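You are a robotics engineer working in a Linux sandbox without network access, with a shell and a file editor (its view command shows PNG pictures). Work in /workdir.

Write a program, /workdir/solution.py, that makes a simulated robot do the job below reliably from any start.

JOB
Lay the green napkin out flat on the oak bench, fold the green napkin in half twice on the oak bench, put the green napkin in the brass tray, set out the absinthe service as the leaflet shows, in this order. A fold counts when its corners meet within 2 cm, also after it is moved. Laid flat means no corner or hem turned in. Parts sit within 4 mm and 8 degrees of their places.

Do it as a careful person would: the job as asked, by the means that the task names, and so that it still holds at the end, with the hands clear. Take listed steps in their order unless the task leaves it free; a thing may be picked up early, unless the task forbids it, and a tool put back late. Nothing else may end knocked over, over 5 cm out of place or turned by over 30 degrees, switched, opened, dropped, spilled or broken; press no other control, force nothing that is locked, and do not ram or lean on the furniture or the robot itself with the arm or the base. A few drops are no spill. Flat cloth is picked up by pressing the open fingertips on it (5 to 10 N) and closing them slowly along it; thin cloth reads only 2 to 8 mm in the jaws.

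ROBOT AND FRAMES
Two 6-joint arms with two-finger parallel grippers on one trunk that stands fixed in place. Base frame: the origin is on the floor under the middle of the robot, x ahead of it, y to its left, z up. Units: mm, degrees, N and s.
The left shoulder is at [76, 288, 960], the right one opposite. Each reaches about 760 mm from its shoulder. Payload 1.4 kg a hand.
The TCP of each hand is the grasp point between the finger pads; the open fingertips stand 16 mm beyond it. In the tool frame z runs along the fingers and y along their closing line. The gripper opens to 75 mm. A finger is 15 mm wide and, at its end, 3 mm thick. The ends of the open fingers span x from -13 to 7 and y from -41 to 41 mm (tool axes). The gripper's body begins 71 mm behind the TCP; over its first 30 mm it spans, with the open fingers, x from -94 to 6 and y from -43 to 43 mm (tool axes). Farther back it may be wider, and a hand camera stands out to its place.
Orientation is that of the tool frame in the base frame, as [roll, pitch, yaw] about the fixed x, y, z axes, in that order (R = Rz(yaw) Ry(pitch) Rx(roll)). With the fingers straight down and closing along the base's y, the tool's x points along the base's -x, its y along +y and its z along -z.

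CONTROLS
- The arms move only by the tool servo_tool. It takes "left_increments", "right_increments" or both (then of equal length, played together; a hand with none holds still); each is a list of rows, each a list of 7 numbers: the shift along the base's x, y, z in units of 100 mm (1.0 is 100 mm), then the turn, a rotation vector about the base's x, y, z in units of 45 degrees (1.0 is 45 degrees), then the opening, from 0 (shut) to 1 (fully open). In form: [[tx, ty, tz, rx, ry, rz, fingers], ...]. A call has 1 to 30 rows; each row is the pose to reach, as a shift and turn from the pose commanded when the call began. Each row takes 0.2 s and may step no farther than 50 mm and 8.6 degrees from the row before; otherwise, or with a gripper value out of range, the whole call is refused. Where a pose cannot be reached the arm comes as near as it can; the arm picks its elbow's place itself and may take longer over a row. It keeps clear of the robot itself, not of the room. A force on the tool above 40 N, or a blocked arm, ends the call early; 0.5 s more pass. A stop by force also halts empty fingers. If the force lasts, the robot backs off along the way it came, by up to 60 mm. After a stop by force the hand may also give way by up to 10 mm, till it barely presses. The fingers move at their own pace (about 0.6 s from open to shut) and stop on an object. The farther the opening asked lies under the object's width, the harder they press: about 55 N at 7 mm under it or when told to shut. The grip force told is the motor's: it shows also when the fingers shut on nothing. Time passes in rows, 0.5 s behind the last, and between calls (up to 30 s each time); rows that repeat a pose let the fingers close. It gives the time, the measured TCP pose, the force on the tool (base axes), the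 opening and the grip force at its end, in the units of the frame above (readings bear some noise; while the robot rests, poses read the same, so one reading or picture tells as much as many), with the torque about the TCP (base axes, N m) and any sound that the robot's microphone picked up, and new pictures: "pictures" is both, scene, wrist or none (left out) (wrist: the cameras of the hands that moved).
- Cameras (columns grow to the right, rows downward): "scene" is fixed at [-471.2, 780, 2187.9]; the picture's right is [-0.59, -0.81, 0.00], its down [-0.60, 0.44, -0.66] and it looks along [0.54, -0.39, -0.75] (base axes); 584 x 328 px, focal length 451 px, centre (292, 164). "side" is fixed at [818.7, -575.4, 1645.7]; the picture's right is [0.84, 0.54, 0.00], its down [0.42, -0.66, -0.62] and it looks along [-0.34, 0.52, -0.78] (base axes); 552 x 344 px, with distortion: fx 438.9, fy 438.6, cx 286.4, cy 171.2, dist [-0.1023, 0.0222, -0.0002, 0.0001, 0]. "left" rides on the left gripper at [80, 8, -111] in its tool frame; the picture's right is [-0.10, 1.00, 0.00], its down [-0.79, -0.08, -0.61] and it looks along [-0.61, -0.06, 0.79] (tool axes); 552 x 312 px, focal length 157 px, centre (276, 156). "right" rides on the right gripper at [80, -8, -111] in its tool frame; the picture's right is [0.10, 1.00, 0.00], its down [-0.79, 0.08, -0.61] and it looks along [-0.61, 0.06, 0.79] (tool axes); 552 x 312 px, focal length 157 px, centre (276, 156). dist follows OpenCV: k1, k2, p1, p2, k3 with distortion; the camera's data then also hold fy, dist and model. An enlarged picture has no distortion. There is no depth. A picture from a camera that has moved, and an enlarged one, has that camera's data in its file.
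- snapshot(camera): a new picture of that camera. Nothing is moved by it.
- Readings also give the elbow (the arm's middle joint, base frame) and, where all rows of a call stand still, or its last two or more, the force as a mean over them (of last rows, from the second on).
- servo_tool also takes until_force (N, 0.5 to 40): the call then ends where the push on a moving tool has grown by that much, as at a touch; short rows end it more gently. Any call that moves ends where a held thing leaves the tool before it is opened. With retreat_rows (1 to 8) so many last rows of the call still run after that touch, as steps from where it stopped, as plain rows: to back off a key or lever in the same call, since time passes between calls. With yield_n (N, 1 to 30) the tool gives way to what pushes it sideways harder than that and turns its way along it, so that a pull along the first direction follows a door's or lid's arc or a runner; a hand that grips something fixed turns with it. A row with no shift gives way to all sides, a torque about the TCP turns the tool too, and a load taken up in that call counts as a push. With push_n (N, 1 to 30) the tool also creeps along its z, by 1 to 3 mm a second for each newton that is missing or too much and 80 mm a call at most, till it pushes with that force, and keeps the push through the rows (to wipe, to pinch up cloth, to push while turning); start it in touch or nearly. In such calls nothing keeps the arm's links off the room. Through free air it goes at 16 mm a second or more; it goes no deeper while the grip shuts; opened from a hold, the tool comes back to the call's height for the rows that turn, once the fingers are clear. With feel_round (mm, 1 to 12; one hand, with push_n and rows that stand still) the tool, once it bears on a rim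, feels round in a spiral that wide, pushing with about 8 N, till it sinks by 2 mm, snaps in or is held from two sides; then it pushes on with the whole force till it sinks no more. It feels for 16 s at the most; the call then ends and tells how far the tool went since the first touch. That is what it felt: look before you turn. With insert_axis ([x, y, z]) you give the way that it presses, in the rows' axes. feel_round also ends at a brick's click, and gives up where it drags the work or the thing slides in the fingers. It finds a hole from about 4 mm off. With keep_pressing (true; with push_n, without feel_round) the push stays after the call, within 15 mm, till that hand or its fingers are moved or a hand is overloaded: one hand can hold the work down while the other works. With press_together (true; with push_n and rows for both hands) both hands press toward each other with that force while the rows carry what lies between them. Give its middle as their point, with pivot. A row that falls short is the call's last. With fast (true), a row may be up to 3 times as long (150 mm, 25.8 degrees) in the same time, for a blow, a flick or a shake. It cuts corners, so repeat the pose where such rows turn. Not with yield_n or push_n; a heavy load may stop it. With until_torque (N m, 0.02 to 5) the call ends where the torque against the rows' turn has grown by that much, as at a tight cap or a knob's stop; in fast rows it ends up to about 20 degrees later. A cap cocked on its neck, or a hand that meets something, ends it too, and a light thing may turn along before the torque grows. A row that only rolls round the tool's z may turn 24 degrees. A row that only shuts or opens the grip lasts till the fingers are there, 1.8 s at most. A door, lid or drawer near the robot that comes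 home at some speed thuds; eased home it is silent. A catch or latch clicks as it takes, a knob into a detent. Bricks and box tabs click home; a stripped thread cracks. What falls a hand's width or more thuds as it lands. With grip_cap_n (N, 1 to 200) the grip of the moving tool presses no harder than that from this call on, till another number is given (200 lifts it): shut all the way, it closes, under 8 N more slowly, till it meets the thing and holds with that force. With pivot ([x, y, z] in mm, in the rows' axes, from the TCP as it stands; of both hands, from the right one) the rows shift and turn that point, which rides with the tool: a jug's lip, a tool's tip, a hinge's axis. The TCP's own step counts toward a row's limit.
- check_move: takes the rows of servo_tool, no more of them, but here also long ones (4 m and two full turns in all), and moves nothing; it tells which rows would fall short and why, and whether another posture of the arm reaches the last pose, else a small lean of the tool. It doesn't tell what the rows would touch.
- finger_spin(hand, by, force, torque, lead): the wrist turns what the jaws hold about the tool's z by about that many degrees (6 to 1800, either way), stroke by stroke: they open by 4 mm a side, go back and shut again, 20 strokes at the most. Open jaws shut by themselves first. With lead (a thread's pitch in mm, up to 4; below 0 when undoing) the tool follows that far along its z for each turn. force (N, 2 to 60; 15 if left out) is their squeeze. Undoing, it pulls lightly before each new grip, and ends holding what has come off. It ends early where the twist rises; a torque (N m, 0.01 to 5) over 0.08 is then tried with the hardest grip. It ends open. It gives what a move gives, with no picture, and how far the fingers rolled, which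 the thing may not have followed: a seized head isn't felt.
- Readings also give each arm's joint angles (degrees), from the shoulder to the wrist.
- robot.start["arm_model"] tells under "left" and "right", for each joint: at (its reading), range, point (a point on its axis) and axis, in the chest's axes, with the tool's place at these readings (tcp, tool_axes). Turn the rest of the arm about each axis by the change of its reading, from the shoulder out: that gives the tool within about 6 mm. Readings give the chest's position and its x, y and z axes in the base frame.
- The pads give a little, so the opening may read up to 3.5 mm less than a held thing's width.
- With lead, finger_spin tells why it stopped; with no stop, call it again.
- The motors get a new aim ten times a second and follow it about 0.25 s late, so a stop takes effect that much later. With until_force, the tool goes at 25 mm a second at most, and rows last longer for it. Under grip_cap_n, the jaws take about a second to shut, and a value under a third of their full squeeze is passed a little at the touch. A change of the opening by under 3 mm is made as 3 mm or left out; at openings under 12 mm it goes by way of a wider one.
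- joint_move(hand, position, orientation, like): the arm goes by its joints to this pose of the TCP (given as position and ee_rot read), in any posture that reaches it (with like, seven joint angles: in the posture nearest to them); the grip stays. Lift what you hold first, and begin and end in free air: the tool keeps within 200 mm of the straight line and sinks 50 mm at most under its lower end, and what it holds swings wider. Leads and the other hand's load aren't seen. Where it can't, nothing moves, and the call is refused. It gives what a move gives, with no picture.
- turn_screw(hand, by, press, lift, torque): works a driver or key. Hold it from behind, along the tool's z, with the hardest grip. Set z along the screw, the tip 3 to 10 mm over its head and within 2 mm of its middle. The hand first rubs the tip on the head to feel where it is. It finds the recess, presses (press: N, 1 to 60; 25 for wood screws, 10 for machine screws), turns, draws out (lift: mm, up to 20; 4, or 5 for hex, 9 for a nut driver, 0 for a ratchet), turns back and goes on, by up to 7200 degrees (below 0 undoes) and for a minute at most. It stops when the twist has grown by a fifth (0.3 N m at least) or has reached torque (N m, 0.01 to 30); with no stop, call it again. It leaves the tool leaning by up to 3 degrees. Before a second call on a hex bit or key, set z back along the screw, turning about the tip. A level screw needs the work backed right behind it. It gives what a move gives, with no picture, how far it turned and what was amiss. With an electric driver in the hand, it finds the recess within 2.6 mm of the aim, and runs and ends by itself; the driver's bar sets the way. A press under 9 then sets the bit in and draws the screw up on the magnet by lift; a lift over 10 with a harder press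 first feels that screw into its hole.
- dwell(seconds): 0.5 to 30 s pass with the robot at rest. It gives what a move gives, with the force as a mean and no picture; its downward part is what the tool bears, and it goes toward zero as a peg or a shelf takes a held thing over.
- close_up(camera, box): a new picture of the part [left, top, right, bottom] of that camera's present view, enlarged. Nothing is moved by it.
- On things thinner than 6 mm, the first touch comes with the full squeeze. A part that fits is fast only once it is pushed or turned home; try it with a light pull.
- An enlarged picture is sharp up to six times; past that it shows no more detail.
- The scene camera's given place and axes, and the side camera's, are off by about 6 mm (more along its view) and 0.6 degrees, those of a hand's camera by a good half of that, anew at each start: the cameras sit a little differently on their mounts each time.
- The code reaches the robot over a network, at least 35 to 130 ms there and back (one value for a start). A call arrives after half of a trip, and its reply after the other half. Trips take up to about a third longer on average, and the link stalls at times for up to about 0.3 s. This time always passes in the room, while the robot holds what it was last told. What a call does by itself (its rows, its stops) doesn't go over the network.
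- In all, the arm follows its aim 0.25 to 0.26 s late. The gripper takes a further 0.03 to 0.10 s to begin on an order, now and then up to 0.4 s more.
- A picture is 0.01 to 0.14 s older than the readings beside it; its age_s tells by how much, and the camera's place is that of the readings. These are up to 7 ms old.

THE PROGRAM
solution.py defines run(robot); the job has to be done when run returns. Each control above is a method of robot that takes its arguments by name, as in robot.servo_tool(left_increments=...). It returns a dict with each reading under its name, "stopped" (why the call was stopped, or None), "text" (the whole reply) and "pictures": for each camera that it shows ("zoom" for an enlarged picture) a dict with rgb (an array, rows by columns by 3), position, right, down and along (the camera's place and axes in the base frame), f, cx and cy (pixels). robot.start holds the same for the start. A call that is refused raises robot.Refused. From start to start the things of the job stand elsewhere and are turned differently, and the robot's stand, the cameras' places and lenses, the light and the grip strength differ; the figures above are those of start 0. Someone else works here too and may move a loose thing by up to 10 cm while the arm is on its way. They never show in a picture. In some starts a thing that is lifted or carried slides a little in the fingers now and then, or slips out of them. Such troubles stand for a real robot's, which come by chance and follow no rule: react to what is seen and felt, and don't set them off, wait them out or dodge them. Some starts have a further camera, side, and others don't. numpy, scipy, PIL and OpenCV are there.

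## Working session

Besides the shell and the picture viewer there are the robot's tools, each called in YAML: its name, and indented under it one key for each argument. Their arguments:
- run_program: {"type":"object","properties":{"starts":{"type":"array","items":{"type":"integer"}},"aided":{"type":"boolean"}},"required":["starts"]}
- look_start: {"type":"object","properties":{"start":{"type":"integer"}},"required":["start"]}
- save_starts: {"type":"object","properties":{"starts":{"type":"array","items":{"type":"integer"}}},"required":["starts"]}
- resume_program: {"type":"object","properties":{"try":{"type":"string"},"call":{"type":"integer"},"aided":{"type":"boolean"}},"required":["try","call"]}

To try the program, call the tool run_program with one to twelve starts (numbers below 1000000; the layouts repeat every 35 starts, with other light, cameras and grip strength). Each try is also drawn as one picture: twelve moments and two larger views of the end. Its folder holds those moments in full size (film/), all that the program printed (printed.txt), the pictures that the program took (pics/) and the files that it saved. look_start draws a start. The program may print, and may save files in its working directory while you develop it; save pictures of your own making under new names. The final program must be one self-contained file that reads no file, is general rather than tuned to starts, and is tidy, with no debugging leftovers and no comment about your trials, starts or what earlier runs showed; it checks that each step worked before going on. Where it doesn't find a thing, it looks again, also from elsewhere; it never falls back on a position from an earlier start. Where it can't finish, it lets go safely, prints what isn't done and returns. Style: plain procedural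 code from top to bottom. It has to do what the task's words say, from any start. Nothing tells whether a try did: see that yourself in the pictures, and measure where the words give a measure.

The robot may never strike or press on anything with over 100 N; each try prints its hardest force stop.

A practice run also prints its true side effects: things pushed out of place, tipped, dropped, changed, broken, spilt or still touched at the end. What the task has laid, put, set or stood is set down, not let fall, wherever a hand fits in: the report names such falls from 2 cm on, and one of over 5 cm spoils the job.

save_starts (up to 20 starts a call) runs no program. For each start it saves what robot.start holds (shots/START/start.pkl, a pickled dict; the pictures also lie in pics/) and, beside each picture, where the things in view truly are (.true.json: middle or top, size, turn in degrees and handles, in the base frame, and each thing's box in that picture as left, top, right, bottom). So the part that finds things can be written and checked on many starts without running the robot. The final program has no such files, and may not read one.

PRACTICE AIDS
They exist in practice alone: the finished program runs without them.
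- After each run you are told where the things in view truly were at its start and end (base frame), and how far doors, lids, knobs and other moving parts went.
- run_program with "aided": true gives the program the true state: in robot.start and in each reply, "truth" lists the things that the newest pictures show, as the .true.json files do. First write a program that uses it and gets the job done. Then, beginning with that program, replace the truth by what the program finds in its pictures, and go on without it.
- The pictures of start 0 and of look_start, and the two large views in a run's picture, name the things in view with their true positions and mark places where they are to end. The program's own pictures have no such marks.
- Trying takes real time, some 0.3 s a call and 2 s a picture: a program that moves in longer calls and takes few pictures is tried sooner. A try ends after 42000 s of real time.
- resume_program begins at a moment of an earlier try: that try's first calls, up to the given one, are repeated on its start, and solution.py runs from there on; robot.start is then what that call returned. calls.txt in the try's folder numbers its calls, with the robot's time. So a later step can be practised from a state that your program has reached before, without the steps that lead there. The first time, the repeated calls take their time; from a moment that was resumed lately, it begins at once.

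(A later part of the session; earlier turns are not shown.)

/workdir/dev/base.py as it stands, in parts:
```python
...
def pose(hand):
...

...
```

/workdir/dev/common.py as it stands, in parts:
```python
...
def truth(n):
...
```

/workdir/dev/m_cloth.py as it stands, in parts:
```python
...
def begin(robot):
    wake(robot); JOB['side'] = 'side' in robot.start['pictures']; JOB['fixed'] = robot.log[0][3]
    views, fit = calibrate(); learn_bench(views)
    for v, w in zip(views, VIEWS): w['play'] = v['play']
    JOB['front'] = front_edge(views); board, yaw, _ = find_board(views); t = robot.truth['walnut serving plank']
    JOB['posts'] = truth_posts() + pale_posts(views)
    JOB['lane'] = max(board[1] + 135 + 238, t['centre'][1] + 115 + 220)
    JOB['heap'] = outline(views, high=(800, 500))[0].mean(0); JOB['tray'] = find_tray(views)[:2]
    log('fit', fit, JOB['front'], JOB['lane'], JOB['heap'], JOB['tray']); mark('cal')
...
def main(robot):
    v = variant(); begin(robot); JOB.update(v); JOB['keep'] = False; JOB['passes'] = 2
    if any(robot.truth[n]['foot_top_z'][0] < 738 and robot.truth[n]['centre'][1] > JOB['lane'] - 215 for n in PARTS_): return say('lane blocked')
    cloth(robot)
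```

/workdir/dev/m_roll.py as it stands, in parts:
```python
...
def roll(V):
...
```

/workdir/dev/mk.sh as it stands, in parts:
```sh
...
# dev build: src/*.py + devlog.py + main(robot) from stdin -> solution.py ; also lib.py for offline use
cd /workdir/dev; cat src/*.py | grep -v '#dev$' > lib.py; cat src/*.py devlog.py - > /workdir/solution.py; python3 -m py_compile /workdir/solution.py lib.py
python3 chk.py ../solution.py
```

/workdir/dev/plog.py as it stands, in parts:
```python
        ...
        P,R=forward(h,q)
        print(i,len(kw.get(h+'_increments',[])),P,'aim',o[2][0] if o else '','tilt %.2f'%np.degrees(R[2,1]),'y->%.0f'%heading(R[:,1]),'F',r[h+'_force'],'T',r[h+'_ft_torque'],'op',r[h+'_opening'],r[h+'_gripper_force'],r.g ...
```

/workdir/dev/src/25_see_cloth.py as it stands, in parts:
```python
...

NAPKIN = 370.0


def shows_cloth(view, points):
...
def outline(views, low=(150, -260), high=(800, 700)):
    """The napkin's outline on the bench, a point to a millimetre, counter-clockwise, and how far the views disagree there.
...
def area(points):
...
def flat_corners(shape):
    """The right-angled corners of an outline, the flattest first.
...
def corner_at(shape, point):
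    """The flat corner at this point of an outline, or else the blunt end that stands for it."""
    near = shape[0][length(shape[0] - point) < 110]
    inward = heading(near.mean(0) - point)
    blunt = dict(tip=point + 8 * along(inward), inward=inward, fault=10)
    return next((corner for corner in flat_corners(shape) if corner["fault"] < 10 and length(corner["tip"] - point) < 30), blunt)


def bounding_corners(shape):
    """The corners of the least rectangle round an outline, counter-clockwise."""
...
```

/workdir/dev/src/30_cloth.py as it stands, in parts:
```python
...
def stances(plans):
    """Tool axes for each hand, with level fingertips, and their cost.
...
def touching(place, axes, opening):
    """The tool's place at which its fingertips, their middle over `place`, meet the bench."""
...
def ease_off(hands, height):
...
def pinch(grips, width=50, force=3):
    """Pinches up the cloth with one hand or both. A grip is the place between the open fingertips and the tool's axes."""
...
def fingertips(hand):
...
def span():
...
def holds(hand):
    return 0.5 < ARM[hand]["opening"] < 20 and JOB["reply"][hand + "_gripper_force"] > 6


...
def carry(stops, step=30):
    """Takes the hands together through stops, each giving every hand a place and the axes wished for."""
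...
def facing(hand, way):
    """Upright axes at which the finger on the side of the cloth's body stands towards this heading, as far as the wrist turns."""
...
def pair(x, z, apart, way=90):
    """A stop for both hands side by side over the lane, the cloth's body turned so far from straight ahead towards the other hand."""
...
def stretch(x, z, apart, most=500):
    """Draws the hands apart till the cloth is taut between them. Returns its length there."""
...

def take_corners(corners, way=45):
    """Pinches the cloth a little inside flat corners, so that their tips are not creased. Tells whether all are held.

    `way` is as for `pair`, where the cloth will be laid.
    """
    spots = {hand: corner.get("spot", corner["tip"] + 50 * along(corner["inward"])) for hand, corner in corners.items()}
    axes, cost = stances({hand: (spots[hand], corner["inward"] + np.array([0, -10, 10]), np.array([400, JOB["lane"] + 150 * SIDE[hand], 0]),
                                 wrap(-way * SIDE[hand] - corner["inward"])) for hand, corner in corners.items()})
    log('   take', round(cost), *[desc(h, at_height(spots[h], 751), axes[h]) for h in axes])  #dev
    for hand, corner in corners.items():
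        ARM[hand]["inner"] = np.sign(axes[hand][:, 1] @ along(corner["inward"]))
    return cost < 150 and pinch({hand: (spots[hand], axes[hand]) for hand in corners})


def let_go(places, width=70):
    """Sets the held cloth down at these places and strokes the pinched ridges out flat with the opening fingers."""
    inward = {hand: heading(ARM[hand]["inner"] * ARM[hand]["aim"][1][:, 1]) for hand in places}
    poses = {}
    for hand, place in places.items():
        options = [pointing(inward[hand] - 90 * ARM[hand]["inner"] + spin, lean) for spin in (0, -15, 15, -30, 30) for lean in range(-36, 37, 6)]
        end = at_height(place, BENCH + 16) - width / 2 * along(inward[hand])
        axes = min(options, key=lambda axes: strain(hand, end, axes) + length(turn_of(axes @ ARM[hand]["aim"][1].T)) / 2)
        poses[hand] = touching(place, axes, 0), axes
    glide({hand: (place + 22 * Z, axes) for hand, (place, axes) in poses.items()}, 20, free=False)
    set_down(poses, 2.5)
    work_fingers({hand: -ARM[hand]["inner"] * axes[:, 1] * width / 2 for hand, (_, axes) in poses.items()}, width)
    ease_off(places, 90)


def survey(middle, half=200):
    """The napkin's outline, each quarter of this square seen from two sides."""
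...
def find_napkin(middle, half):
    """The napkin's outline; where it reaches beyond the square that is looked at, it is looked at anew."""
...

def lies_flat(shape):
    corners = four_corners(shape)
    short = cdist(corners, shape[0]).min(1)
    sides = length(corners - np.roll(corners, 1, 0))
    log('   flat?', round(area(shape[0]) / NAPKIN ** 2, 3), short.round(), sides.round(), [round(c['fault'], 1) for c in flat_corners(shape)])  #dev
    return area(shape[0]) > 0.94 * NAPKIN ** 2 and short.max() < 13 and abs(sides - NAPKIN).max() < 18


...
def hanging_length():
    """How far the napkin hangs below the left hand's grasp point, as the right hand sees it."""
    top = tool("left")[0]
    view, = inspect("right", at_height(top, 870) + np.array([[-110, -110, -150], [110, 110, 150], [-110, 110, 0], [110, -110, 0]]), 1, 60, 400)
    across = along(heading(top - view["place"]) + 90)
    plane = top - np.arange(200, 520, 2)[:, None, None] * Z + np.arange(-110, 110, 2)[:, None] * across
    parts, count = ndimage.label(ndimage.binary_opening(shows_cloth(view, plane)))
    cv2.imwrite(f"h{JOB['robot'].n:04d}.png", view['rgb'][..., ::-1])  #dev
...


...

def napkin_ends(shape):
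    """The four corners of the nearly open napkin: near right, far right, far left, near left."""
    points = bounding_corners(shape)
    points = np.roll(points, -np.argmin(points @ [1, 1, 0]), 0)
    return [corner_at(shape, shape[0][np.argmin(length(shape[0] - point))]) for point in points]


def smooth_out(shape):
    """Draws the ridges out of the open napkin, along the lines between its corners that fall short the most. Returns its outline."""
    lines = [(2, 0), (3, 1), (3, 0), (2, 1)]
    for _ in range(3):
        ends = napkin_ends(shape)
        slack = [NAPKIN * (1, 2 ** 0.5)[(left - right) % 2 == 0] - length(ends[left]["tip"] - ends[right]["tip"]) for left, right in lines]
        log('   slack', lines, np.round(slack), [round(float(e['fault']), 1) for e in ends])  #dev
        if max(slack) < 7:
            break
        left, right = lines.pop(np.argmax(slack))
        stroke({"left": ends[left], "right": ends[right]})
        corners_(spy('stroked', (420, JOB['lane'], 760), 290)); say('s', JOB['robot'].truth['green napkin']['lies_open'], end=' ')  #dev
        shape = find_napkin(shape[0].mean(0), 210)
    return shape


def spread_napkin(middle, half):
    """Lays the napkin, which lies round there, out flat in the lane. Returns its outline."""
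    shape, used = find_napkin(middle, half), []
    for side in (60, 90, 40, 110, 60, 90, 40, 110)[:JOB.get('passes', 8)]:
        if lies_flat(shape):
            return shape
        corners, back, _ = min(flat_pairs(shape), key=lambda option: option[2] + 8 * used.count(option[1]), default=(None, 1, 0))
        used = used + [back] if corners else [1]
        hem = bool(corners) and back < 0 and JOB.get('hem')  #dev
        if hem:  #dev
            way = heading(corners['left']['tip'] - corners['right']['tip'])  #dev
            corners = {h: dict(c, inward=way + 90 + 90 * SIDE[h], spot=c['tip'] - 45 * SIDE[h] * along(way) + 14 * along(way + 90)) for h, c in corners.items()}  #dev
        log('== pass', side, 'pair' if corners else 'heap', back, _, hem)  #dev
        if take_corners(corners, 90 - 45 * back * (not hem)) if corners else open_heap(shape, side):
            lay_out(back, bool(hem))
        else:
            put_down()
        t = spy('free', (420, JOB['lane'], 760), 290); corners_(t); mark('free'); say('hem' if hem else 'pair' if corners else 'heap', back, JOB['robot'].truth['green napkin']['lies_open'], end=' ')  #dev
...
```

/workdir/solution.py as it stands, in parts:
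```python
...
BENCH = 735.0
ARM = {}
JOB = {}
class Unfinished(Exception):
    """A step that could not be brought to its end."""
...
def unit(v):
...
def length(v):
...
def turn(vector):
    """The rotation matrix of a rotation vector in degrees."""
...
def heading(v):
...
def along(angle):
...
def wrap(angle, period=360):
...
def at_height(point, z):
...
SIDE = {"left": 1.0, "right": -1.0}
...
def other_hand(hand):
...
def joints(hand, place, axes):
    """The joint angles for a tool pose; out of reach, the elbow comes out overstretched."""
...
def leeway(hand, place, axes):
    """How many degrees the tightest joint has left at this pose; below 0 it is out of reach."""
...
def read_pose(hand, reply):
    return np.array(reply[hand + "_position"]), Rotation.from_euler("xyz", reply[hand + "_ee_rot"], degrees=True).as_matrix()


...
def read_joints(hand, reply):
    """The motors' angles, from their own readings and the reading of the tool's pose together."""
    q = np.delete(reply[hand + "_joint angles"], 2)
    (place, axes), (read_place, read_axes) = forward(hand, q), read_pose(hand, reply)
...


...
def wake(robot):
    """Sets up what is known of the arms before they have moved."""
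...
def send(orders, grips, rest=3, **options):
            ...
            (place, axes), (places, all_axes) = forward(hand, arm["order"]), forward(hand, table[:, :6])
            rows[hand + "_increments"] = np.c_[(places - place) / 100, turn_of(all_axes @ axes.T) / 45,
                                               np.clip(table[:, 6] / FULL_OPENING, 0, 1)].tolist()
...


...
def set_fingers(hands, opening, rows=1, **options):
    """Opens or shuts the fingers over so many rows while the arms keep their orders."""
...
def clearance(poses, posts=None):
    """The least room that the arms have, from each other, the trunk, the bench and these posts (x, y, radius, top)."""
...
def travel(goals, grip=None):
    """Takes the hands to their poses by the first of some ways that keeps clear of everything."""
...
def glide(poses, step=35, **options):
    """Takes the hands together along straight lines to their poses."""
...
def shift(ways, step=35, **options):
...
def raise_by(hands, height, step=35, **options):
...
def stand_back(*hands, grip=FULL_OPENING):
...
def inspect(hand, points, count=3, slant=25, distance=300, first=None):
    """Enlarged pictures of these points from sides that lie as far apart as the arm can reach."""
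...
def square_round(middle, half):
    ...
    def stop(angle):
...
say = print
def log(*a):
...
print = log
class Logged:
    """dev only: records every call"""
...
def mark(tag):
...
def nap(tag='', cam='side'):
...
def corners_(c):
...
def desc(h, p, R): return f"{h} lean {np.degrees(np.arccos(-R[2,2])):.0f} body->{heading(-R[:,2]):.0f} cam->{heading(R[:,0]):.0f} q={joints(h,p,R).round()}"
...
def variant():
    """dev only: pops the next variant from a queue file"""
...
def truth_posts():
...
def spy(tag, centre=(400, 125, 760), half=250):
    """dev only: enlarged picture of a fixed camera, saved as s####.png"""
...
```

View /workdir/view/z.png

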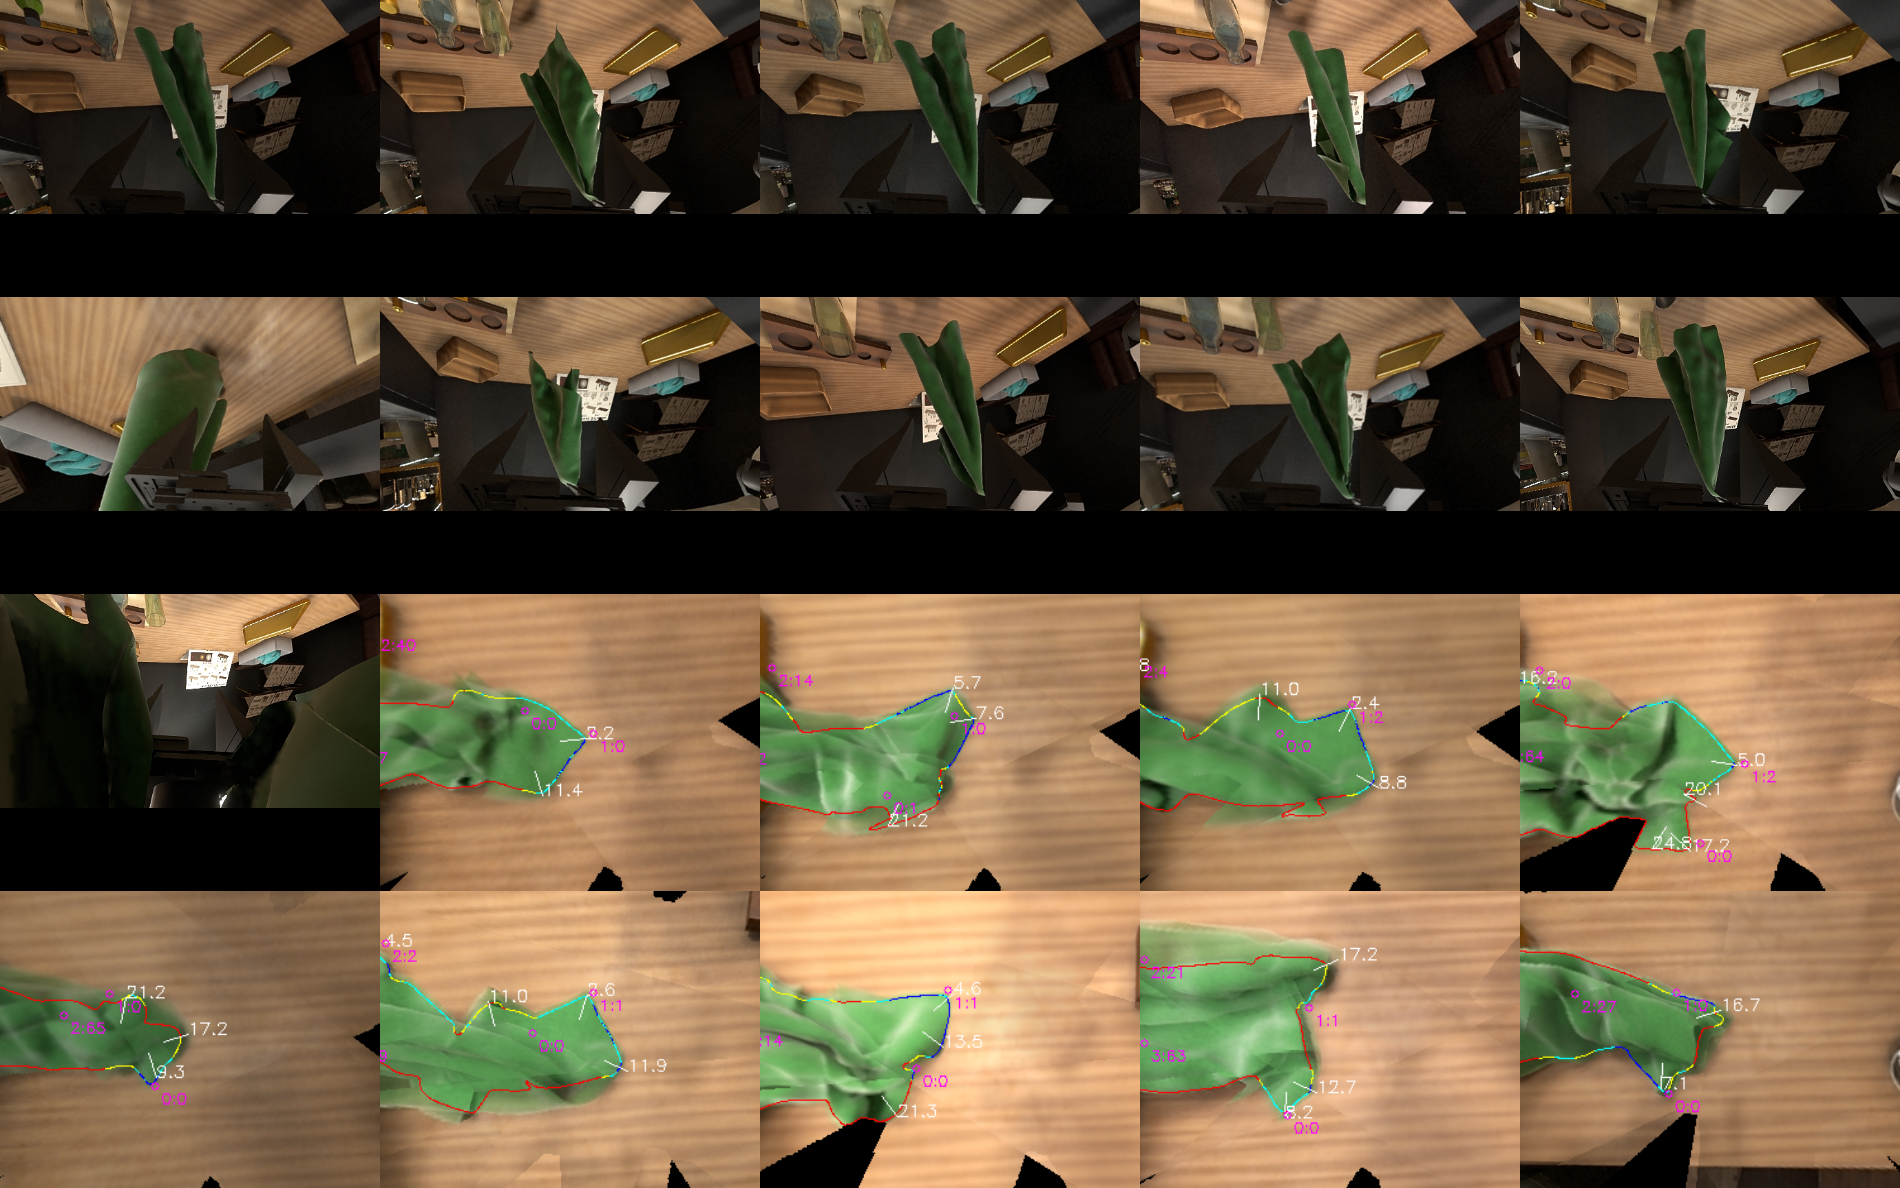

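```bash
cd /workdir/dev
python - <<'E'
p='src/30_cloth.py'; s=open(p).read()
s=s.replace('''corner.get("spot", corner["tip"] + 50 * along(corner["inward"]))''','''inside(corner, 25) + 25 * along(corner["inward"])''')
s=s.replace('''def take_corners(corners, way=45):
    """Pinches the cloth a little inside flat corners, so that their tips are not creased. Tells whether all are held.

    `way` is as for `pair`, where the cloth will be laid.
    """
''','''def inside(corner, least):
    """The first spot on a corner's bisector, at least so far from its tip, at which there is room for a finger."""
    spots, posts = corner["tip"] + np.outer(least + np.arange(0, 90, 5), along(corner["inward"])), np.array(JOB["posts"])
    free = (spots[:, 0] > max(JOB["front"] + 12, 222)) & ((cdist(spots[:, :2], posts[:, :2]) - posts[:, 2]).min(1) > 20)
    return spots[free.argmax()]


def corner_grips(corners, way):
    """Grips a little inside these corners, so that their tips are not creased, and their cost. `way` is as for `pair`, where the cloth will be laid."""
''')
a=s.index("    log('   take', round(cost)"); b=s.index("def let_go(")
s=s[:a]+'''    return {hand: (spots[hand], axes[hand]) for hand in corners}, cost


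def take_corners(corners, way=45):
    """Pinches the cloth at flat corners. Tells whether all are held."""
    grips, cost = corner_grips(corners, way)
    log('   take', round(cost), *[desc(h, at_height(p, 751), a) for h, (p, a) in grips.items()])  #dev
    for hand, corner in corners.items():
        ARM[hand]["inner"] = np.sign(grips[hand][1][:, 1] @ along(corner["inward"]))
    return cost < 150 and pinch(grips)


'''+s[b:]
a=s.index('def lies_flat(')
s=s[:a]+'''def napkin_ends(shape):
    """The four corners of the nearly open napkin: near right, far right, far left, near left."""
    points = bounding_corners(shape)
    points = np.roll(points, -np.argmin(points @ [1, 1, 0]), 0)
    return [corner_at(shape, shape[0][np.argmin(length(shape[0] - point))]) for point in points]


def lies_flat(shape):
    """Tells whether this outline is that of the whole napkin, with no corner or hem turned in."""
    ends = napkin_ends(shape)
    tips = np.array([end["tip"] for end in ends])
    short, sides = cdist(tips, shape[0]).min(1), length(tips - np.roll(tips, 1, 0))
    log('   flat?', round(area(shape[0]) / NAPKIN ** 2, 3), tips[:, :2].round().tolist(), short.round(), sides.round(), [round(float(c['fault']), 1) for c in ends])  #dev
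    return (area(shape[0]) > 0.94 * NAPKIN ** 2 and short.max() < 11 and abs(sides - NAPKIN).max() < 18
            and max(end["fault"] for end in ends) < BLUNT)


def put_down():
    """Lays what the hands hold of the napkin down along the lane and lets go of it."""
    hands = [hand for hand in SIDE if holds(hand) and ARM[hand]["aim"][0][2] > 830]
    for hand in SIDE.keys() - hands:
        set_fingers(hand, 60)
        raise_by([hand], max(1, 880 - ARM[hand]["aim"][0][2]))
        stand_back(hand)
    if hands:
        stops = [pair(x, z, min(span(), 300) if len(hands) == 2 else 100) for x, z in ((330, 1000), (540, 790))]
        carry([{hand: stop[hand] for hand in hands} for stop in stops])
        set_fingers(hands, 60)
        raise_by(hands, 70)


def lay_out(back):
    """Stretches the napkin between two neighbouring corners and lays it out, trailing to the far side (`back` 1) or the near one (-1).

    Its hem meets the bench at a shallow slope, so that it is swept out and not tucked under; so do the held corners, the other way.
    """
    carry([pair(400, 1000, 240, 70), pair(400, 1130, 240, 70)])
    apart = stretch(400, 1130, 230) - 6
    spy(f'taut {apart:.0f}', (400, JOB['lane'], 900), 330)  #dev
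    if not all(map(holds, SIDE)):
        return put_down()
    start = np.clip(JOB["front"] + 455, 640, 655) if back > 0 else max(JOB["front"] + 20, 215)
    carry([pair(start - back * way, z, apart - narrow, 90 - back * spin) for way, z, narrow, spin in
           ((0, 1110, 0, 20), (15, 1075, 0, 20), (115, 1032, 0, 25), (310, 815, 0, 45), (262, 768, 50, 45), (320, 765, 0, 45))], 20)
    spy('swept', (420, JOB['lane'], 760), 290)  #dev
    let_go({hand: ARM[hand]["aim"][0] for hand in SIDE})


def trailing_corner(hand, middle, half, way, fits):
    """The corner of the napkin that this hand sees round there and whose tip fits, else its end that way; None if there is neither."""
    shape = outline(inspect(hand, square_round(middle, half)))
    if shape is None:
        return None
    log('   corners', [(c['tip'][:2].round().tolist(), round(c['inward']), round(float(c['fault']), 1)) for c in flat_corners(shape)[:4]])  #dev
    ends = sorted((point for point, gap in zip(*shape) if gap < 20 and fits(point)), key=lambda point: -point @ along(way))
    options = [corner for corner in flat_corners(shape) if corner["fault"] < 7 and fits(corner["tip"])] + [corner_at(shape, end) for end in ends[:1]]
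    return options[0] if options else None


def take_heap(shape, side):
    """Takes the crumpled napkin into the left hand by its end towards the heading `side`, by its upper folds alone if that can be."""
    middle = shape[0].mean(0)
    end = shape[0][np.argmax((shape[0] - middle) @ along(side))]
    inward = heading(middle - end)
    place = end + 30 * along(inward)
    axes = stances({"left": (place, inward + np.array([0, 20, -20]), place, 0)})[0]["left"]
    ARM["left"]["inner"] = np.sign(axes[:, 1] @ along(inward))
    travel({"left": (touching(place, axes, 50) + 110 * Z, axes)}, grip=50)
    raise_by(["left"], -95, 20, free=False)
    set_fingers("left", 0, rows=2)
    log('   bite', ARM['left']['opening'], holds('left'))  #dev
    raise_by(["left"], 40)
    return holds("left") or pinch({"left": (place + 15 * along(inward), axes)}, 60, 4)


def trail_out(foot, path):
    """Takes the left hand over the napkin's foot and on to the left, by a path of ways and heights. Returns the corner that trails, or None."""
    axes = facing("left", -90)
    stand_back("right")
    carry([{"left": (at_height(foot + way * Y, z), turn(-25 * X * (z < 950)) @ axes)} for way, z in path], 25)
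    spy('dragged', (400, JOB['lane'] + 50, 780), 290); mark('dragged')  #dev
    if not holds("left"):
        return None
    return trailing_corner("right", foot + 70 * Y, 140, -90, lambda tip: tip[1] < min(fingertips("left")[1] - 190, 150))


def open_heap(shape, side):
    """Gets two neighbouring corners of the crumpled napkin into the hands. Tells whether it did.

    Drawn out by a corner, or else by its end towards the heading `side`, it ends in a corner; stretched between these two holds, it ends in another.
    """
    lane, corner = JOB["lane"], None
    stand_back("right")
    first = next((corner for corner in flat_corners(shape) if corner["fault"] < 5 and corner_grips({"left": corner}, 90)[1] < 60), None)
    if not (take_corners({"left": first}, 90) if first else take_heap(shape, side)):
        return False
    if not first:
        corner = trail_out(shape[0][shape[0][:, 1].argmin()] - 30 * X, ((150, 1000), (340, 890)))
    if holds("left") and not (corner and corner["fault"] < 7):
        touch = 1200 if first else 1140
        corner = trail_out(np.array([380, min(lane - 140, 0), 0]), ((190, 1000), (140, 1220), (0, 1220), (15, touch + 15), (145, touch - 50), (touch - 800, 880)))
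    if not (corner and take_corners({"right": corner})):
        return False
    carry([pair(380, 1080, 280)])
    apart = stretch(380, 1080, 280) - 15
    nap(f'taut {apart:.0f}')  #dev
    if not all(map(holds, SIDE)):
        return False
    near = max(JOB["front"] + 80, 255)
    carry([pair(near + way, z, apart) for way, z in ((0, 1080), (10, 1035), (140, 970), (295, 790))], 25)
    set_fingers("left", 60)
    raise_by(["left"], 90)
    spy('triangle', (420, lane, 760), 290); mark('triangle')  #dev
    if corner["fault"] >= BLUNT:
        return False
    corner = trailing_corner("left", (near + 70, lane), 150, 180, lambda tip: tip[0] < near + 200 and 170 < length(tip - fingertips("right")) < 350)
    return bool(corner) and take_corners({"left": corner}) and holds("right")


def flat_pairs(shape):
    """Neighbouring corners for the two hands, each pair with the side to which the cloth lies from them and with its fault."""
    corners = [corner for corner in flat_corners(shape) if corner["fault"] < 6.5] + (napkin_ends(shape) if area(shape[0]) > 0.6 * NAPKIN ** 2 else [])
    pairs = []
    for left, right in ((left, right) for left in corners for right in corners):
        hem = left["tip"] - right["tip"]
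        back = np.sign(along(left["inward"])[0])
        if (length(hem) > 260 and abs(heading(hem) - 90) < 40 and abs(wrap(left["inward"] - heading(hem) + 180 - 45 * back)) < 30
                and abs(wrap(right["inward"] - heading(hem) + 45 * back)) < 30):
            cost = corner_grips({"left": left, "right": right}, 90 - 45 * back)[1]
            pairs += [({"left": left, "right": right}, back, max(left["fault"], right["fault"]) + cost / 25)] if cost < 150 else []
    return pairs


def stroke(corners, goals):
    """Presses the shut fingers on two corners of the napkin and draws them to their goals and a little apart."""
    spots = {hand: inside(corner, 20 if corner["fault"] < BLUNT else 35) for hand, corner in corners.items()}
    ways = {hand: (goals[hand] - corners[hand]["tip"] + 12 * unit(goals[hand] - goals[other_hand(hand)])) * [1, 1, 0] for hand in SIDE}
    axes, cost = stances({hand: (spots[hand] + ways[hand] / 2, corner["inward"] + np.array([0, 45, -45, 90]), spots[hand], 0) for hand, corner in corners.items()})
    log('   stroke', round(cost), *[f"{ways[h][:2].round()} " + desc(h, at_height(spots[h], 751), axes[h]) for h in axes])  #dev
    if cost > 150:
        return
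    places = {hand: touching(spots[hand], axes[hand], 0) for hand in SIDE}
    skims = {hand: places[hand] + 25 * along(corner["inward"]) + 12 * Z for hand, corner in corners.items()}
    travel({hand: (skims[hand] + 80 * Z, axes[hand]) for hand in SIDE}, grip=0)
    glide({hand: (skims[hand], axes[hand]) for hand in SIDE}, free=False)
    glide({hand: (places[hand] + 5 * Z, axes[hand]) for hand in SIDE}, 10, free=False)
    raise_by(SIDE, -5, push=-3 * Z, free=False)
    shift(ways, 7, free=False)
    ease_off(SIDE, 80)


def smooth_out(shape, middle):
    """Draws the ridges out of the open napkin and the napkin to this middle, by one diagonal after the other. Returns its outline."""
    goals = middle + NAPKIN / 2 * np.array([[-1, -1, 0], [1, -1, 0], [1, 1, 0], [-1, 1, 0]])
    diagonals = [(2, 0), (3, 1)]
    while diagonals:
        ends = napkin_ends(shape)
        pulls = [(goal - end["tip"]) @ unit(goal - middle) for goal, end in zip(goals, ends)]
        if lies_flat(shape) and max(pulls) < 25 and sum(pulls) < 12:
            break
        left, right = diagonals.pop(np.argmax([max(pulls[left], pulls[right]) for left, right in diagonals]))
        stroke({"left": ends[left], "right": ends[right]}, {"left": goals[left], "right": goals[right]})
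        corners_(spy('stroked', (420, JOB['lane'], 760), 290)); say('s', JOB['robot'].truth['green napkin']['lies_open'], end=' ')  #dev
        shape = find_napkin(middle, 210)
    return shape


def spread_napkin(heap, half):
    """Lays the napkin, which lies round there, out flat in the lane. Returns its outline."""
    middle = np.array([max(JOB["front"] + 215, 430), JOB["lane"], BENCH])
    shape, used = find_napkin(heap, half), []
    for side in (60, 90, 40, 110, 60, 90, 40, 110)[:JOB.get('passes', 8)]:
        if lies_flat(shape):
            return shape
        corners, back, _ = min(flat_pairs(shape), key=lambda option: option[2] + 8 * used.count(option[1]), default=(None, 1, 0))
        used = used + [back] if corners else [1]
        log('== pass', side, 'pair' if corners else 'heap', back, _)  #dev
        if take_corners(corners, 90 - 45 * back) if corners else open_heap(shape, side):
            lay_out(back)
        else:
            put_down()
        t = spy('free', (420, JOB['lane'], 760), 290); corners_(t); mark('free'); say('pair' if corners else 'heap', back, JOB['robot'].truth['green napkin']['lies_open'], end=' ')  #dev
        shape = find_napkin(middle, 220)
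        if area(shape[0]) > 0.82 * NAPKIN ** 2:
            shape = smooth_out(shape, middle)
    if not lies_flat(shape):
        raise Unfinished("the napkin does not lie flat")
    return shape
'''
open(p,'w').write(s)
p='src/25_see_cloth.py'; s=open(p).read()
s=s.replace("NAPKIN = 370.0\n","NAPKIN = 370.0\nBLUNT = 10.0\n").replace("inward=inward, fault=10)","inward=inward, fault=BLUNT)").replace('if corner["fault"] < 10 and','if corner["fault"] < BLUNT and')
open(p,'w').write(s)
s=open('m_cloth.py').read()
s=s.replace("v = variant(); begin(robot); JOB.update(v);","begin(robot);").replace("JOB['passes'] = 2","JOB['passes'] = 3").replace("115 + 220","115 + 240").replace("JOB['posts'] = truth_posts() +","JOB['posts'] = [(x, y, r + 8, z) for x, y, r, z in truth_posts()] +")
open('m_cloth.py','w').write(s)
E
cat mk.sh; cat > fake.py <<'E'
"""kinematic dry run: S = fake.load(); r = fake.Robot(S, n)"""
import numpy as np, types, os, common, traceback
from scipy.spatial.transform import Rotation
def load():
    os.makedirs('/tmp/dry', exist_ok=True); os.chdir('/tmp/dry'); os.system('rm -f /tmp/dry/*')
    S = types.ModuleType('S'); exec(compile(open('/workdir/solution.py').read(), '/workdir/solution.py', 'exec'), S.__dict__); return S
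class Robot:
    Refused = ValueError
    def __init__(s, S, n):
        s.S = S; s.start = common.start(n); s.start['truth'] = list(common.truth(n).values()); s.t = 0
        s.pose = {h: S.read_pose(h, s.start) for h in S.SIDE}; s.open = {h: 75. for h in S.SIDE}; s.thick = {h: 2. for h in S.SIDE}; s.limit = 0
    def reply(s, **kw):
        r = dict(t=round(s.t), stopped=None, text='', pictures={}); r.update(kw)
        for h, (p, R) in s.pose.items():
            r.update({h + '_position': p.tolist(), h + '_ee_rot': Rotation.from_matrix(R).as_euler('xyz', True).tolist(), h + '_joint angles': np.insert(s.S.joints(h, p, R), 2, 0).tolist(),
                      h + '_opening': max(s.thick[h], s.open[h]), h + '_gripper_force': 55 * (s.open[h] < s.thick[h]), h + '_force': [0, 0, 0], h + '_ft_torque': [0, 0, 0]})
        return r
    def servo_tool(s, **kw):
        S = s.S; p0 = dict(s.pose); hs = [h for h in S.SIDE if h + '_increments' in kw]; room = lee = 99
        for k in range(len(kw[hs[0] + '_increments'])):
            s.t += .2
            for h in hs:
                row = np.array(kw[h + '_increments'][k]); s.pose[h] = p0[h][0] + 100 * row[:3], S.turn(45 * row[3:6]) @ p0[h][1]; s.open[h] = 75 * row[6]; lee = min(lee, S.leeway(h, *s.pose[h]))
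            room = min(room, S.clearance(s.pose))
        if room < s.limit or lee < 1.2: print(f'   ! room {room:.0f} leeway {lee:.0f}', hs, '<'.join(f.name + ':' + str(f.lineno) for f in traceback.extract_stack()[::-1][5:9]), {h: s.pose[h][0].round() for h in hs})
        return s.reply()
    def dwell(s, **kw): return s.reply()
    def snapshot(s, camera, name=None): return s.reply(pictures={name or camera: dict(rgb=np.zeros((312, 552, 3), np.uint8), f=156.8, cx=276, cy=156, position=[0, 0, 0])})
    def close_up(s, camera, box): return s.snapshot(camera, 'zoom')
E
cat > t_dry.py <<'E'
import sys, fake, numpy as np
S = fake.load()
def poly(c):
    c = np.array([[*p, 736.] for p in c]); P = np.concatenate([np.linspace(a, b, int(np.linalg.norm(b - a)), endpoint=False) for a, b in zip(c, np.roll(c, -1, 0))]); return P, np.zeros(len(P))
for n in map(int, sys.argv[1:]):
    print('=== layout', n); r = S.Logged(fake.Robot(S, n)); S.wake(r); J = S.JOB; T = r.truth
    J['front'] = T['oak bench']['top'][0] - 400 if 'top' in T['oak bench'] else T['oak bench']['centre'][0] - 400
    J['posts'] = [(x, y, a + 8, z) for x, y, a, z in S.truth_posts()]; J['lane'] = lane = max(T['absinthe board']['centre'][1] + 373, T['walnut serving plank']['centre'][1] + 355)
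    c1 = np.array(T['green napkin']['own_corners'][1]); heap = poly(c1[:2] + np.array([[60 * np.sin(a), 115 - 115 * np.cos(a)] for a in np.arange(0, 6.2, .5)]))
    sq = lambda x0, x1, dy: poly([(x0, lane - 180 + dy), (x1, lane - 180 + dy), (x1, lane + 180 + dy), (x0, lane + 180 + dy)])
    shapes = [heap, heap, sq(235, 570, -25), sq(240, 590, -10), sq(245, 590, 0), sq(280, 620, 10), sq(260, 620, 0), sq(245, 615, 0)]
    S.find_napkin = lambda m, h: (S.survey(m, h), shapes.pop(0))[1]; S.outline = lambda *a, **k: None
    cs = [(c1, 90, 10), ((390, 60, 736), 90, 10), (c1 + (0, 20, 0), 100, 3), ((300, lane - 60, 736), 10, 3)]
    def tc(h, m, half, way, fits):
        S.inspect(h, S.square_round(m, half)); p, i, f = cs.pop(0); p = np.array(p, float); assert fits(p), p; return dict(tip=p, inward=i, fault=f)
    S.trailing_corner = tc; S.stand_back('left', 'right')
    S.spread_napkin(heap[0].mean(0), 160); print()
E
./mk.sh < m_cloth.py; time python t_dry.py 0 14 25 13; grep -E "carry|take|stroke " /tmp/dry/dev.txt | cut -c1-40 | tr '\n' ';'
```

```text
#!/bin/bash
# dev build: src/*.py + devlog.py + main(robot) from stdin -> solution.py ; also lib.py for offline use
cd /workdir/dev; cat src/*.py | grep -v '#dev$' > lib.py; cat src/*.py devlog.py - > /workdir/solution.py; python3 -m py_compile /workdir/solution.py lib.py
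python3 chk.py ../solution.py
UNDEFINED h in top 1662
UNDEFINED lift in unpinch 1670
=== layout 0
heap 1 0.18 heap 1 0.18    ! room 24 leeway -4 ['left', 'right'] glide:463<shift:467<raise_by:471<ease_off:1040 {'left': array([585., 296., 808.]), 'right': array([249., -61., 839.])}
s 0.18    ! room 99 leeway -2 ['left'] swing:423<travel:456<inspect:502<survey:1167 {'left': array([349., 249., 968.])}
s 0.18    ! room -1 leeway 17 ['left', 'right'] carry:1100<lay_out:1231<spread_napkin:1367<<module>:17 {'left': array([535., 371., 764.]), 'right': array([ 539., -139.,  765.])}
   ! room -4 leeway 32 ['left', 'right'] glide:463<let_go:1155<lay_out:1234<spread_napkin:1367 {'left': array([536., 373., 782.]), 'right': array([ 540., -137.,  783.])}
   ! room -14 leeway 42 ['left', 'right'] glide:463<set_down:1006<let_go:1156<lay_out:1234 {'left': array([533., 369., 764.]), 'right': array([ 536., -135.,  764.])}
   ! room -18 leeway 43 ['left', 'right'] glide:463<shift:467<raise_by:471<set_down:1007 {'left': array([531., 372., 750.]), 'right': array([ 535., -139.,  750.])}
   ! room -13 leeway 44 ['left', 'right'] glide:463<shift:467<raise_by:471<set_down:1014 {'left': array([534., 369., 755.]), 'right': array([ 537., -135.,  755.])}
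   ! room -20 leeway 33 ['left', 'right'] lay_out:1234<spread_napkin:1367<<module>:17 {'left': array([551., 396., 741.]), 'right': array([ 556., -164.,  740.])}
   ! room -15 leeway 33 ['left', 'right'] glide:463<shift:467<raise_by:471<ease_off:1039 {'left': array([566., 395., 767.]), 'right': array([ 571., -155.,  768.])}
pair -1.0 0.18    ! room -15 leeway 30 ['left', 'right'] glide:463<shift:467<stroke:1336<smooth_out:1350 {'left': array([596., 300., 736.]), 'right': array([247., -64., 750.])}
   ! room -11 leeway 30 ['left', 'right'] glide:463<shift:467<raise_by:471<ease_off:1039 {'left': array([617., 293., 769.]), 'right': array([253., -60., 759.])}
   ! room -1 leeway 30 ['left', 'right'] glide:463<shift:467<raise_by:471<ease_off:1040 {'left': array([612., 301., 846.]), 'right': array([252., -60., 837.])}
s 0.18    ! room -1 leeway 32 ['left', 'right'] glide:463<shift:467<stroke:1336<smooth_out:1350 {'left': array([253., 299., 750.]), 'right': array([596., -70., 743.])}
s 0.18 
=== layout 14
heap 1 0.18 heap 1 0.18    ! room 5 leeway -1 ['left', 'right'] glide:463<shift:467<stroke:1336<smooth_out:1350 {'left': array([601., 373., 736.]), 'right': array([249.,   8., 745.])}
   ! room 15 leeway -2 ['left', 'right'] glide:463<shift:467<raise_by:471<ease_off:1039 {'left': array([617., 370., 769.]), 'right': array([257.,  16., 762.])}
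   ! room 23 leeway -4 ['left', 'right'] glide:463<shift:467<raise_by:471<ease_off:1040 {'left': array([566., 367., 822.]), 'right': array([253.,  15., 840.])}
s 0.18    ! room 99 leeway -3 ['left'] swing:423<travel:456<inspect:502<survey:1167 {'left': array([346., 334., 967.])}
   ! room -0 leeway 28 ['left', 'right'] glide:463<shift:467<raise_by:471<stroke:1335 {'left': array([262., 351., 748.]), 'right': array([562.,  14., 744.])}
   ! room -12 leeway -5 ['left', 'right'] glide:463<shift:467<stroke:1336<smooth_out:1350 {'left': array([254., 378., 749.]), 'right': array([587.,   0., 719.])}
   ! room -1 leeway -5 ['left', 'right'] glide:463<shift:467<raise_by:471<ease_off:1039 {'left': array([251., 369., 758.]), 'right': array([601.,  14., 754.])}
   ! room 14 leeway -5 ['left', 'right'] glide:463<shift:467<raise_by:471<ease_off:1040 {'left': array([253., 376., 837.]), 'right': array([577.,  -9., 813.])}
s 0.18    ! room 30 leeway -5 ['right'] swing:423<travel:456<stand_back:490<survey:1165 {'right': array([ 328., -330., 1012.])}
   ! room -7 leeway 18 ['left', 'right'] carry:1100<lay_out:1231<spread_napkin:1367<<module>:17 {'left': array([535., 447., 764.]), 'right': array([537., -61., 763.])}
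   ! room -7 leeway 35 ['left', 'right'] glide:463<let_go:1155<lay_out:1234<spread_napkin:1367 {'left': array([538., 448., 783.]), 'right': array([537., -59., 783.])}
   ! room -18 leeway 46 ['left', 'right'] glide:463<set_down:1006<let_go:1156<lay_out:1234 {'left': array([538., 444., 766.]), 'right': array([535., -57., 767.])}
   ! room -18 leeway 47 ['left', 'right'] glide:463<shift:467<raise_by:471<set_down:1007 {'left': array([533., 446., 750.]), 'right': array([532., -62., 750.])}
   ! room -18 leeway 48 ['left', 'right'] glide:463<shift:467<raise_by:471<set_down:1014 {'left': array([534., 444., 754.]), 'right': array([530., -59., 753.])}
   ! room -19 leeway 33 ['left', 'right'] lay_out:1234<spread_napkin:1367<<module>:17 {'left': array([552., 470., 740.]), 'right': array([534., -99., 748.])}
   ! room -18 leeway 32 ['left', 'right'] glide:463<shift:467<raise_by:471<ease_off:1039 {'left': array([569., 469., 768.]), 'right': array([548., -88., 768.])}
   ! room -7 leeway 22 ['left', 'right'] glide:463<shift:467<raise_by:471<ease_off:1040 {'left': array([561., 475., 855.]), 'right': array([545., -94., 855.])}
pair -1.0 0.18    ! room -15 leeway 21 ['left', 'right'] glide:463<shift:467<stroke:1336<smooth_out:1350 {'left': array([596., 376., 735.]), 'right': array([247.,  12., 749.])}
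   ! room -10 leeway 21 ['left', 'right'] glide:463<shift:467<raise_by:471<ease_off:1039 {'left': array([617., 371., 769.]), 'right': array([253.,  18., 761.])}
s 0.18 s 0.18 
=== layout 25
   ! room -1 leeway 5 ['left', 'right'] carry:1100<open_heap:1298<spread_napkin:1366<<module>:17 {'left': array([612., 306., 784.]), 'right': array([ 617., -189.,  790.])}
   ! room -1 leeway 49 ['left'] spread_napkin:1366<<module>:17 {'left': array([612., 306., 784.])}
   ! room -1 leeway 38 ['left'] glide:463<shift:467<raise_by:471<open_heap:1300 {'left': array([615., 311., 899.])}
   ! room -1 leeway 38 ['left'] spread_napkin:1369<<module>:17 {'left': array([615., 311., 899.])}
   ! room -1 leeway 38 ['left'] glide:463<shift:467<raise_by:471<put_down:1211 {'left': array([613., 306., 875.])}
   ! room -1 leeway 18 ['left'] swing:423<travel:456<stand_back:490<put_down:1212 {'left': array([ 326.,  330., 1012.])}
   ! room -1 leeway 29 ['right'] spread_napkin:1369<<module>:17 {'right': array([ 617., -189.,  790.])}
heap 1 0.18    ! room 70 leeway 1 ['right'] swing:423<travel:456<inspect:502<survey:1167 {'right': array([440., -56., 921.])}
   ! room -1 leeway 6 ['left', 'right'] carry:1100<open_heap:1298<spread_napkin:1366<<module>:17 {'left': array([612., 305., 786.]), 'right': array([ 617., -188.,  790.])}
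   ! room -1 leeway 49 ['left'] spread_napkin:1366<<module>:17 {'left': array([612., 305., 786.])}
   ! room -1 leeway 38 ['left'] glide:463<shift:467<raise_by:471<open_heap:1300 {'left': array([616., 310., 895.])}
   ! room -1 leeway 38 ['left'] spread_napkin:1369<<module>:17 {'left': array([616., 310., 895.])}
   ! room -1 leeway 38 ['left'] glide:463<shift:467<raise_by:471<put_down:1211 {'left': array([611., 305., 876.])}
   ! room -1 leeway 19 ['left'] swing:423<travel:456<stand_back:490<put_down:1212 {'left': array([ 328.,  330., 1012.])}
   ! room -1 leeway 29 ['right'] spread_napkin:1369<<module>:17 {'right': array([ 617., -188.,  790.])}
heap 1 0.18    ! room 70 leeway 1 ['right'] swing:423<travel:456<inspect:502<survey:1167 {'right': array([440., -56., 921.])}
   ! room -1 leeway 39 ['left', 'right'] glide:463<shift:467<raise_by:471<stroke:1335 {'left': array([548., 202., 748.]), 'right': array([ 252., -130.,  748.])}
   ! room -2 leeway 11 ['left', 'right'] glide:463<shift:467<stroke:1336<smooth_out:1350 {'left': array([620., 244., 735.]), 'right': array([ 273., -123.,  748.])}
   ! room 15 leeway -3 ['left', 'right'] glide:463<shift:467<raise_by:471<ease_off:1040 {'left': array([602., 245., 805.]), 'right': array([ 277., -120.,  837.])}
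s 0.18    ! room 99 leeway -3 ['left'] swing:423<travel:456<inspect:502<survey:1167 {'left': array([365., 199., 968.])}
   ! room 72 leeway 1 ['right'] swing:423<travel:456<inspect:502<survey:1167 {'right': array([436., -51., 921.])}
   ! room -30 leeway 38 ['left', 'right'] glide:463<stroke:1333<smooth_out:1350<spread_napkin:1373 {'left': array([270., 201., 762.]), 'right': array([ 556., -102.,  759.])}
   ! room -30 leeway 33 ['left', 'right'] glide:463<stroke:1334<smooth_out:1350<spread_napkin:1373 {'left': array([255., 218., 758.]), 'right': array([ 576., -120.,  756.])}
   ! room -30 leeway 34 ['left', 'right'] glide:463<shift:467<raise_by:471<stroke:1335 {'left': array([259., 215., 749.]), 'right': array([ 565., -120.,  746.])}
   ! room -29 leeway 17 ['left', 'right'] glide:463<shift:467<stroke:1336<smooth_out:1350 {'left': array([274., 244., 749.]), 'right': array([ 618., -129.,  732.])}
   ! room -11 leeway 16 ['left', 'right'] glide:463<shift:467<raise_by:471<ease_off:1039 {'left': array([270., 237., 756.]), 'right': array([ 637., -115.,  771.])}
s 0.18    ! room 99 leeway 1 ['left'] swing:423<travel:456<inspect:502<survey:1167 {'left': array([457., 133., 912.])}
   ! room 72 leeway 1 ['right'] swing:423<travel:456<inspect:502<survey:1167 {'right': array([436., -51., 921.])}
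   ! room -24 leeway 14 ['left', 'right'] carry:1100<lay_out:1231<spread_napkin:1367<<module>:17 {'left': array([337., 313., 767.]), 'right': array([ 337., -190.,  768.])}
   ! room -9 leeway 25 ['left', 'right'] glide:463<let_go:1155<lay_out:1234<spread_napkin:1367 {'left': array([339., 306., 778.]), 'right': array([ 333., -187.,  776.])}
   ! room -12 leeway 26 ['left', 'right'] glide:463<set_down:1006<let_go:1156<lay_out:1234 {'left': array([332., 311., 764.]), 'right': array([ 336., -187.,  766.])}
   ! room -18 leeway 25 ['left', 'right'] glide:463<shift:467<raise_by:471<set_down:1007 {'left': array([332., 306., 752.]), 'right': array([ 333., -187.,  752.])}
   ! room -18 leeway 26 ['left', 'right'] glide:463<shift:467<raise_by:471<set_down:1014 {'left': array([339., 314., 750.]), 'right': array([ 337., -188.,  751.])}
   ! room -18 leeway 25 ['left', 'right'] lay_out:1234<spread_napkin:1367<<module>:17 {'left': array([310., 335., 751.]), 'right': array([ 299., -195.,  751.])}
   ! room -18 leeway 26 ['left', 'right'] glide:463<shift:467<raise_by:471<ease_off:1039 {'left': array([314., 332., 758.]), 'right': array([ 305., -195.,  758.])}
pair 1.0 0.18    ! room 99 leeway 1 ['left'] swing:423<travel:456<inspect:502<survey:1167 {'left': array([462., 138., 912.])}
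   ! room 70 leeway 1 ['right'] swing:423<travel:456<inspect:502<survey:1167 {'right': array([440., -56., 921.])}
   ! room -7 leeway 33 ['left', 'right'] glide:463<shift:467<stroke:1336<smooth_out:1350 {'left': array([272., 240., 750.]), 'right': array([ 613., -126.,  730.])}
s 0.18    ! room 99 leeway 1 ['left'] swing:423<travel:456<inspect:502<survey:1167 {'left': array([457., 133., 912.])}
   ! room 72 leeway 1 ['right'] swing:423<travel:456<inspect:502<survey:1167 {'right': array([436., -51., 921.])}
s 0.18    ! room 72 leeway 1 ['right'] swing:423<travel:456<inspect:502<survey:1167 {'right': array([436., -51., 921.])}

=== layout 13
heap 1 0.18 heap 1 0.18    ! room -3 leeway 34 ['left', 'right'] glide:463<stroke:1334<smooth_out:1350<spread_napkin:1373 {'left': array([557., 159., 756.]), 'right': array([ 251., -178.,  758.])}
   ! room -6 leeway 35 ['left', 'right'] glide:463<shift:467<raise_by:471<stroke:1335 {'left': array([548., 158., 748.]), 'right': array([ 253., -175.,  749.])}
   ! room -4 leeway 27 ['left', 'right'] glide:463<shift:467<stroke:1336<smooth_out:1350 {'left': array([598., 200., 736.]), 'right': array([ 250., -165.,  749.])}
s 0.18    ! room -7 leeway 24 ['left', 'right'] glide:463<shift:467<stroke:1336<smooth_out:1350 {'left': array([251., 201., 751.]), 'right': array([ 598., -171.,  735.])}
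s 0.18    ! room -4 leeway 39 ['left', 'right'] lay_out:1234<spread_napkin:1367<<module>:17 {'left': array([551., 297., 741.]), 'right': array([ 551., -267.,  741.])}
pair -1.0 0.18    ! room -14 leeway 33 ['left', 'right'] glide:463<shift:467<stroke:1336<smooth_out:1350 {'left': array([596., 202., 735.]), 'right': array([ 250., -166.,  750.])}
   ! room -10 leeway 33 ['left', 'right'] glide:463<shift:467<raise_by:471<ease_off:1039 {'left': array([616., 191., 769.]), 'right': array([ 252., -159.,  757.])}
s 0.18    ! room -7 leeway 24 ['left', 'right'] glide:463<shift:467<stroke:1336<smooth_out:1350 {'left': array([252., 197., 751.]), 'right': array([ 598., -171.,  735.])}
s 0.18 
   take 0 left lean 0 body->-180 cam->17;   take 13 right lean 24 body->-180 cam-;   take 0 left lean 0 body->-180 cam->17;   take 12 right lean 24 body->-180 cam-;   stroke 63 [53. 38.] left lean 18 body;   stroke 67 [-3. 23.] left lean 12 body;   take 21 left lean 12 body->135 cam->1;   carry cost 60.5;   stroke 15 [3. 3.] left lean 30 body->;   stroke 66 [-23.  13.] left lean 6 bod;   take 0 left lean 0 body->-180 cam->17;   take 13 right lean 24 body->-180 cam-;   carry cost 14.0;   take 0 left lean 0 body->-180 cam->17;   take 12 right lean 24 body->-180 cam-;   carry cost 12.8;   stroke 17 [53. 38.] left lean 18 body;   stroke 113 [-3. 23.] left lean 12 bod;   take 28 left lean 12 body->135 cam->1;   carry cost 110.5;   stroke 15 [3. 3.] left lean 30 body->;   stroke 190 [-23.  13.] left lean 6 bo;   take 6 left lean 12 body->173 cam->17;   carry cost 10.1;   take 15 right lean 30 body->-180 cam-;   carry cost 68.0;   take 6 left lean 12 body->173 cam->17;   carry cost 10.1;   take 12 right lean 24 body->-180 cam-;   carry cost 68.1;   stroke 26 [75. 38.] left lean 24 body;   stroke 78 [19.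 23.] left lean 6 body-;   take 0 left lean 0 body->-180 cam->-1;   carry cost 355.6;   stroke 63 [-21.   3.] left lean 0 bod;   stroke 15 [25. 13.] left lean 30 body;   take 0 left lean 0 body->-180 cam->17;   carry cost 11.6;   take 0 right lean 0 body->-180 cam->1;   take 0 left lean 0 body->-180 cam->17;   carry cost 11.6;   take 12 right lean 24 body->-180 cam-;   stroke 37 [53. 38.] left lean 24 body;   stroke 18 [-3. 23.] left lean 12 body;   take 15 left lean 12 body->135 cam->1;   stroke 15 [3. 3.] left lean 30 body->;   stroke 38 [-23.  13.] left lean 6 bod;
real	0m46.849s
user	0m46.642s
sys	0m0.303s
```

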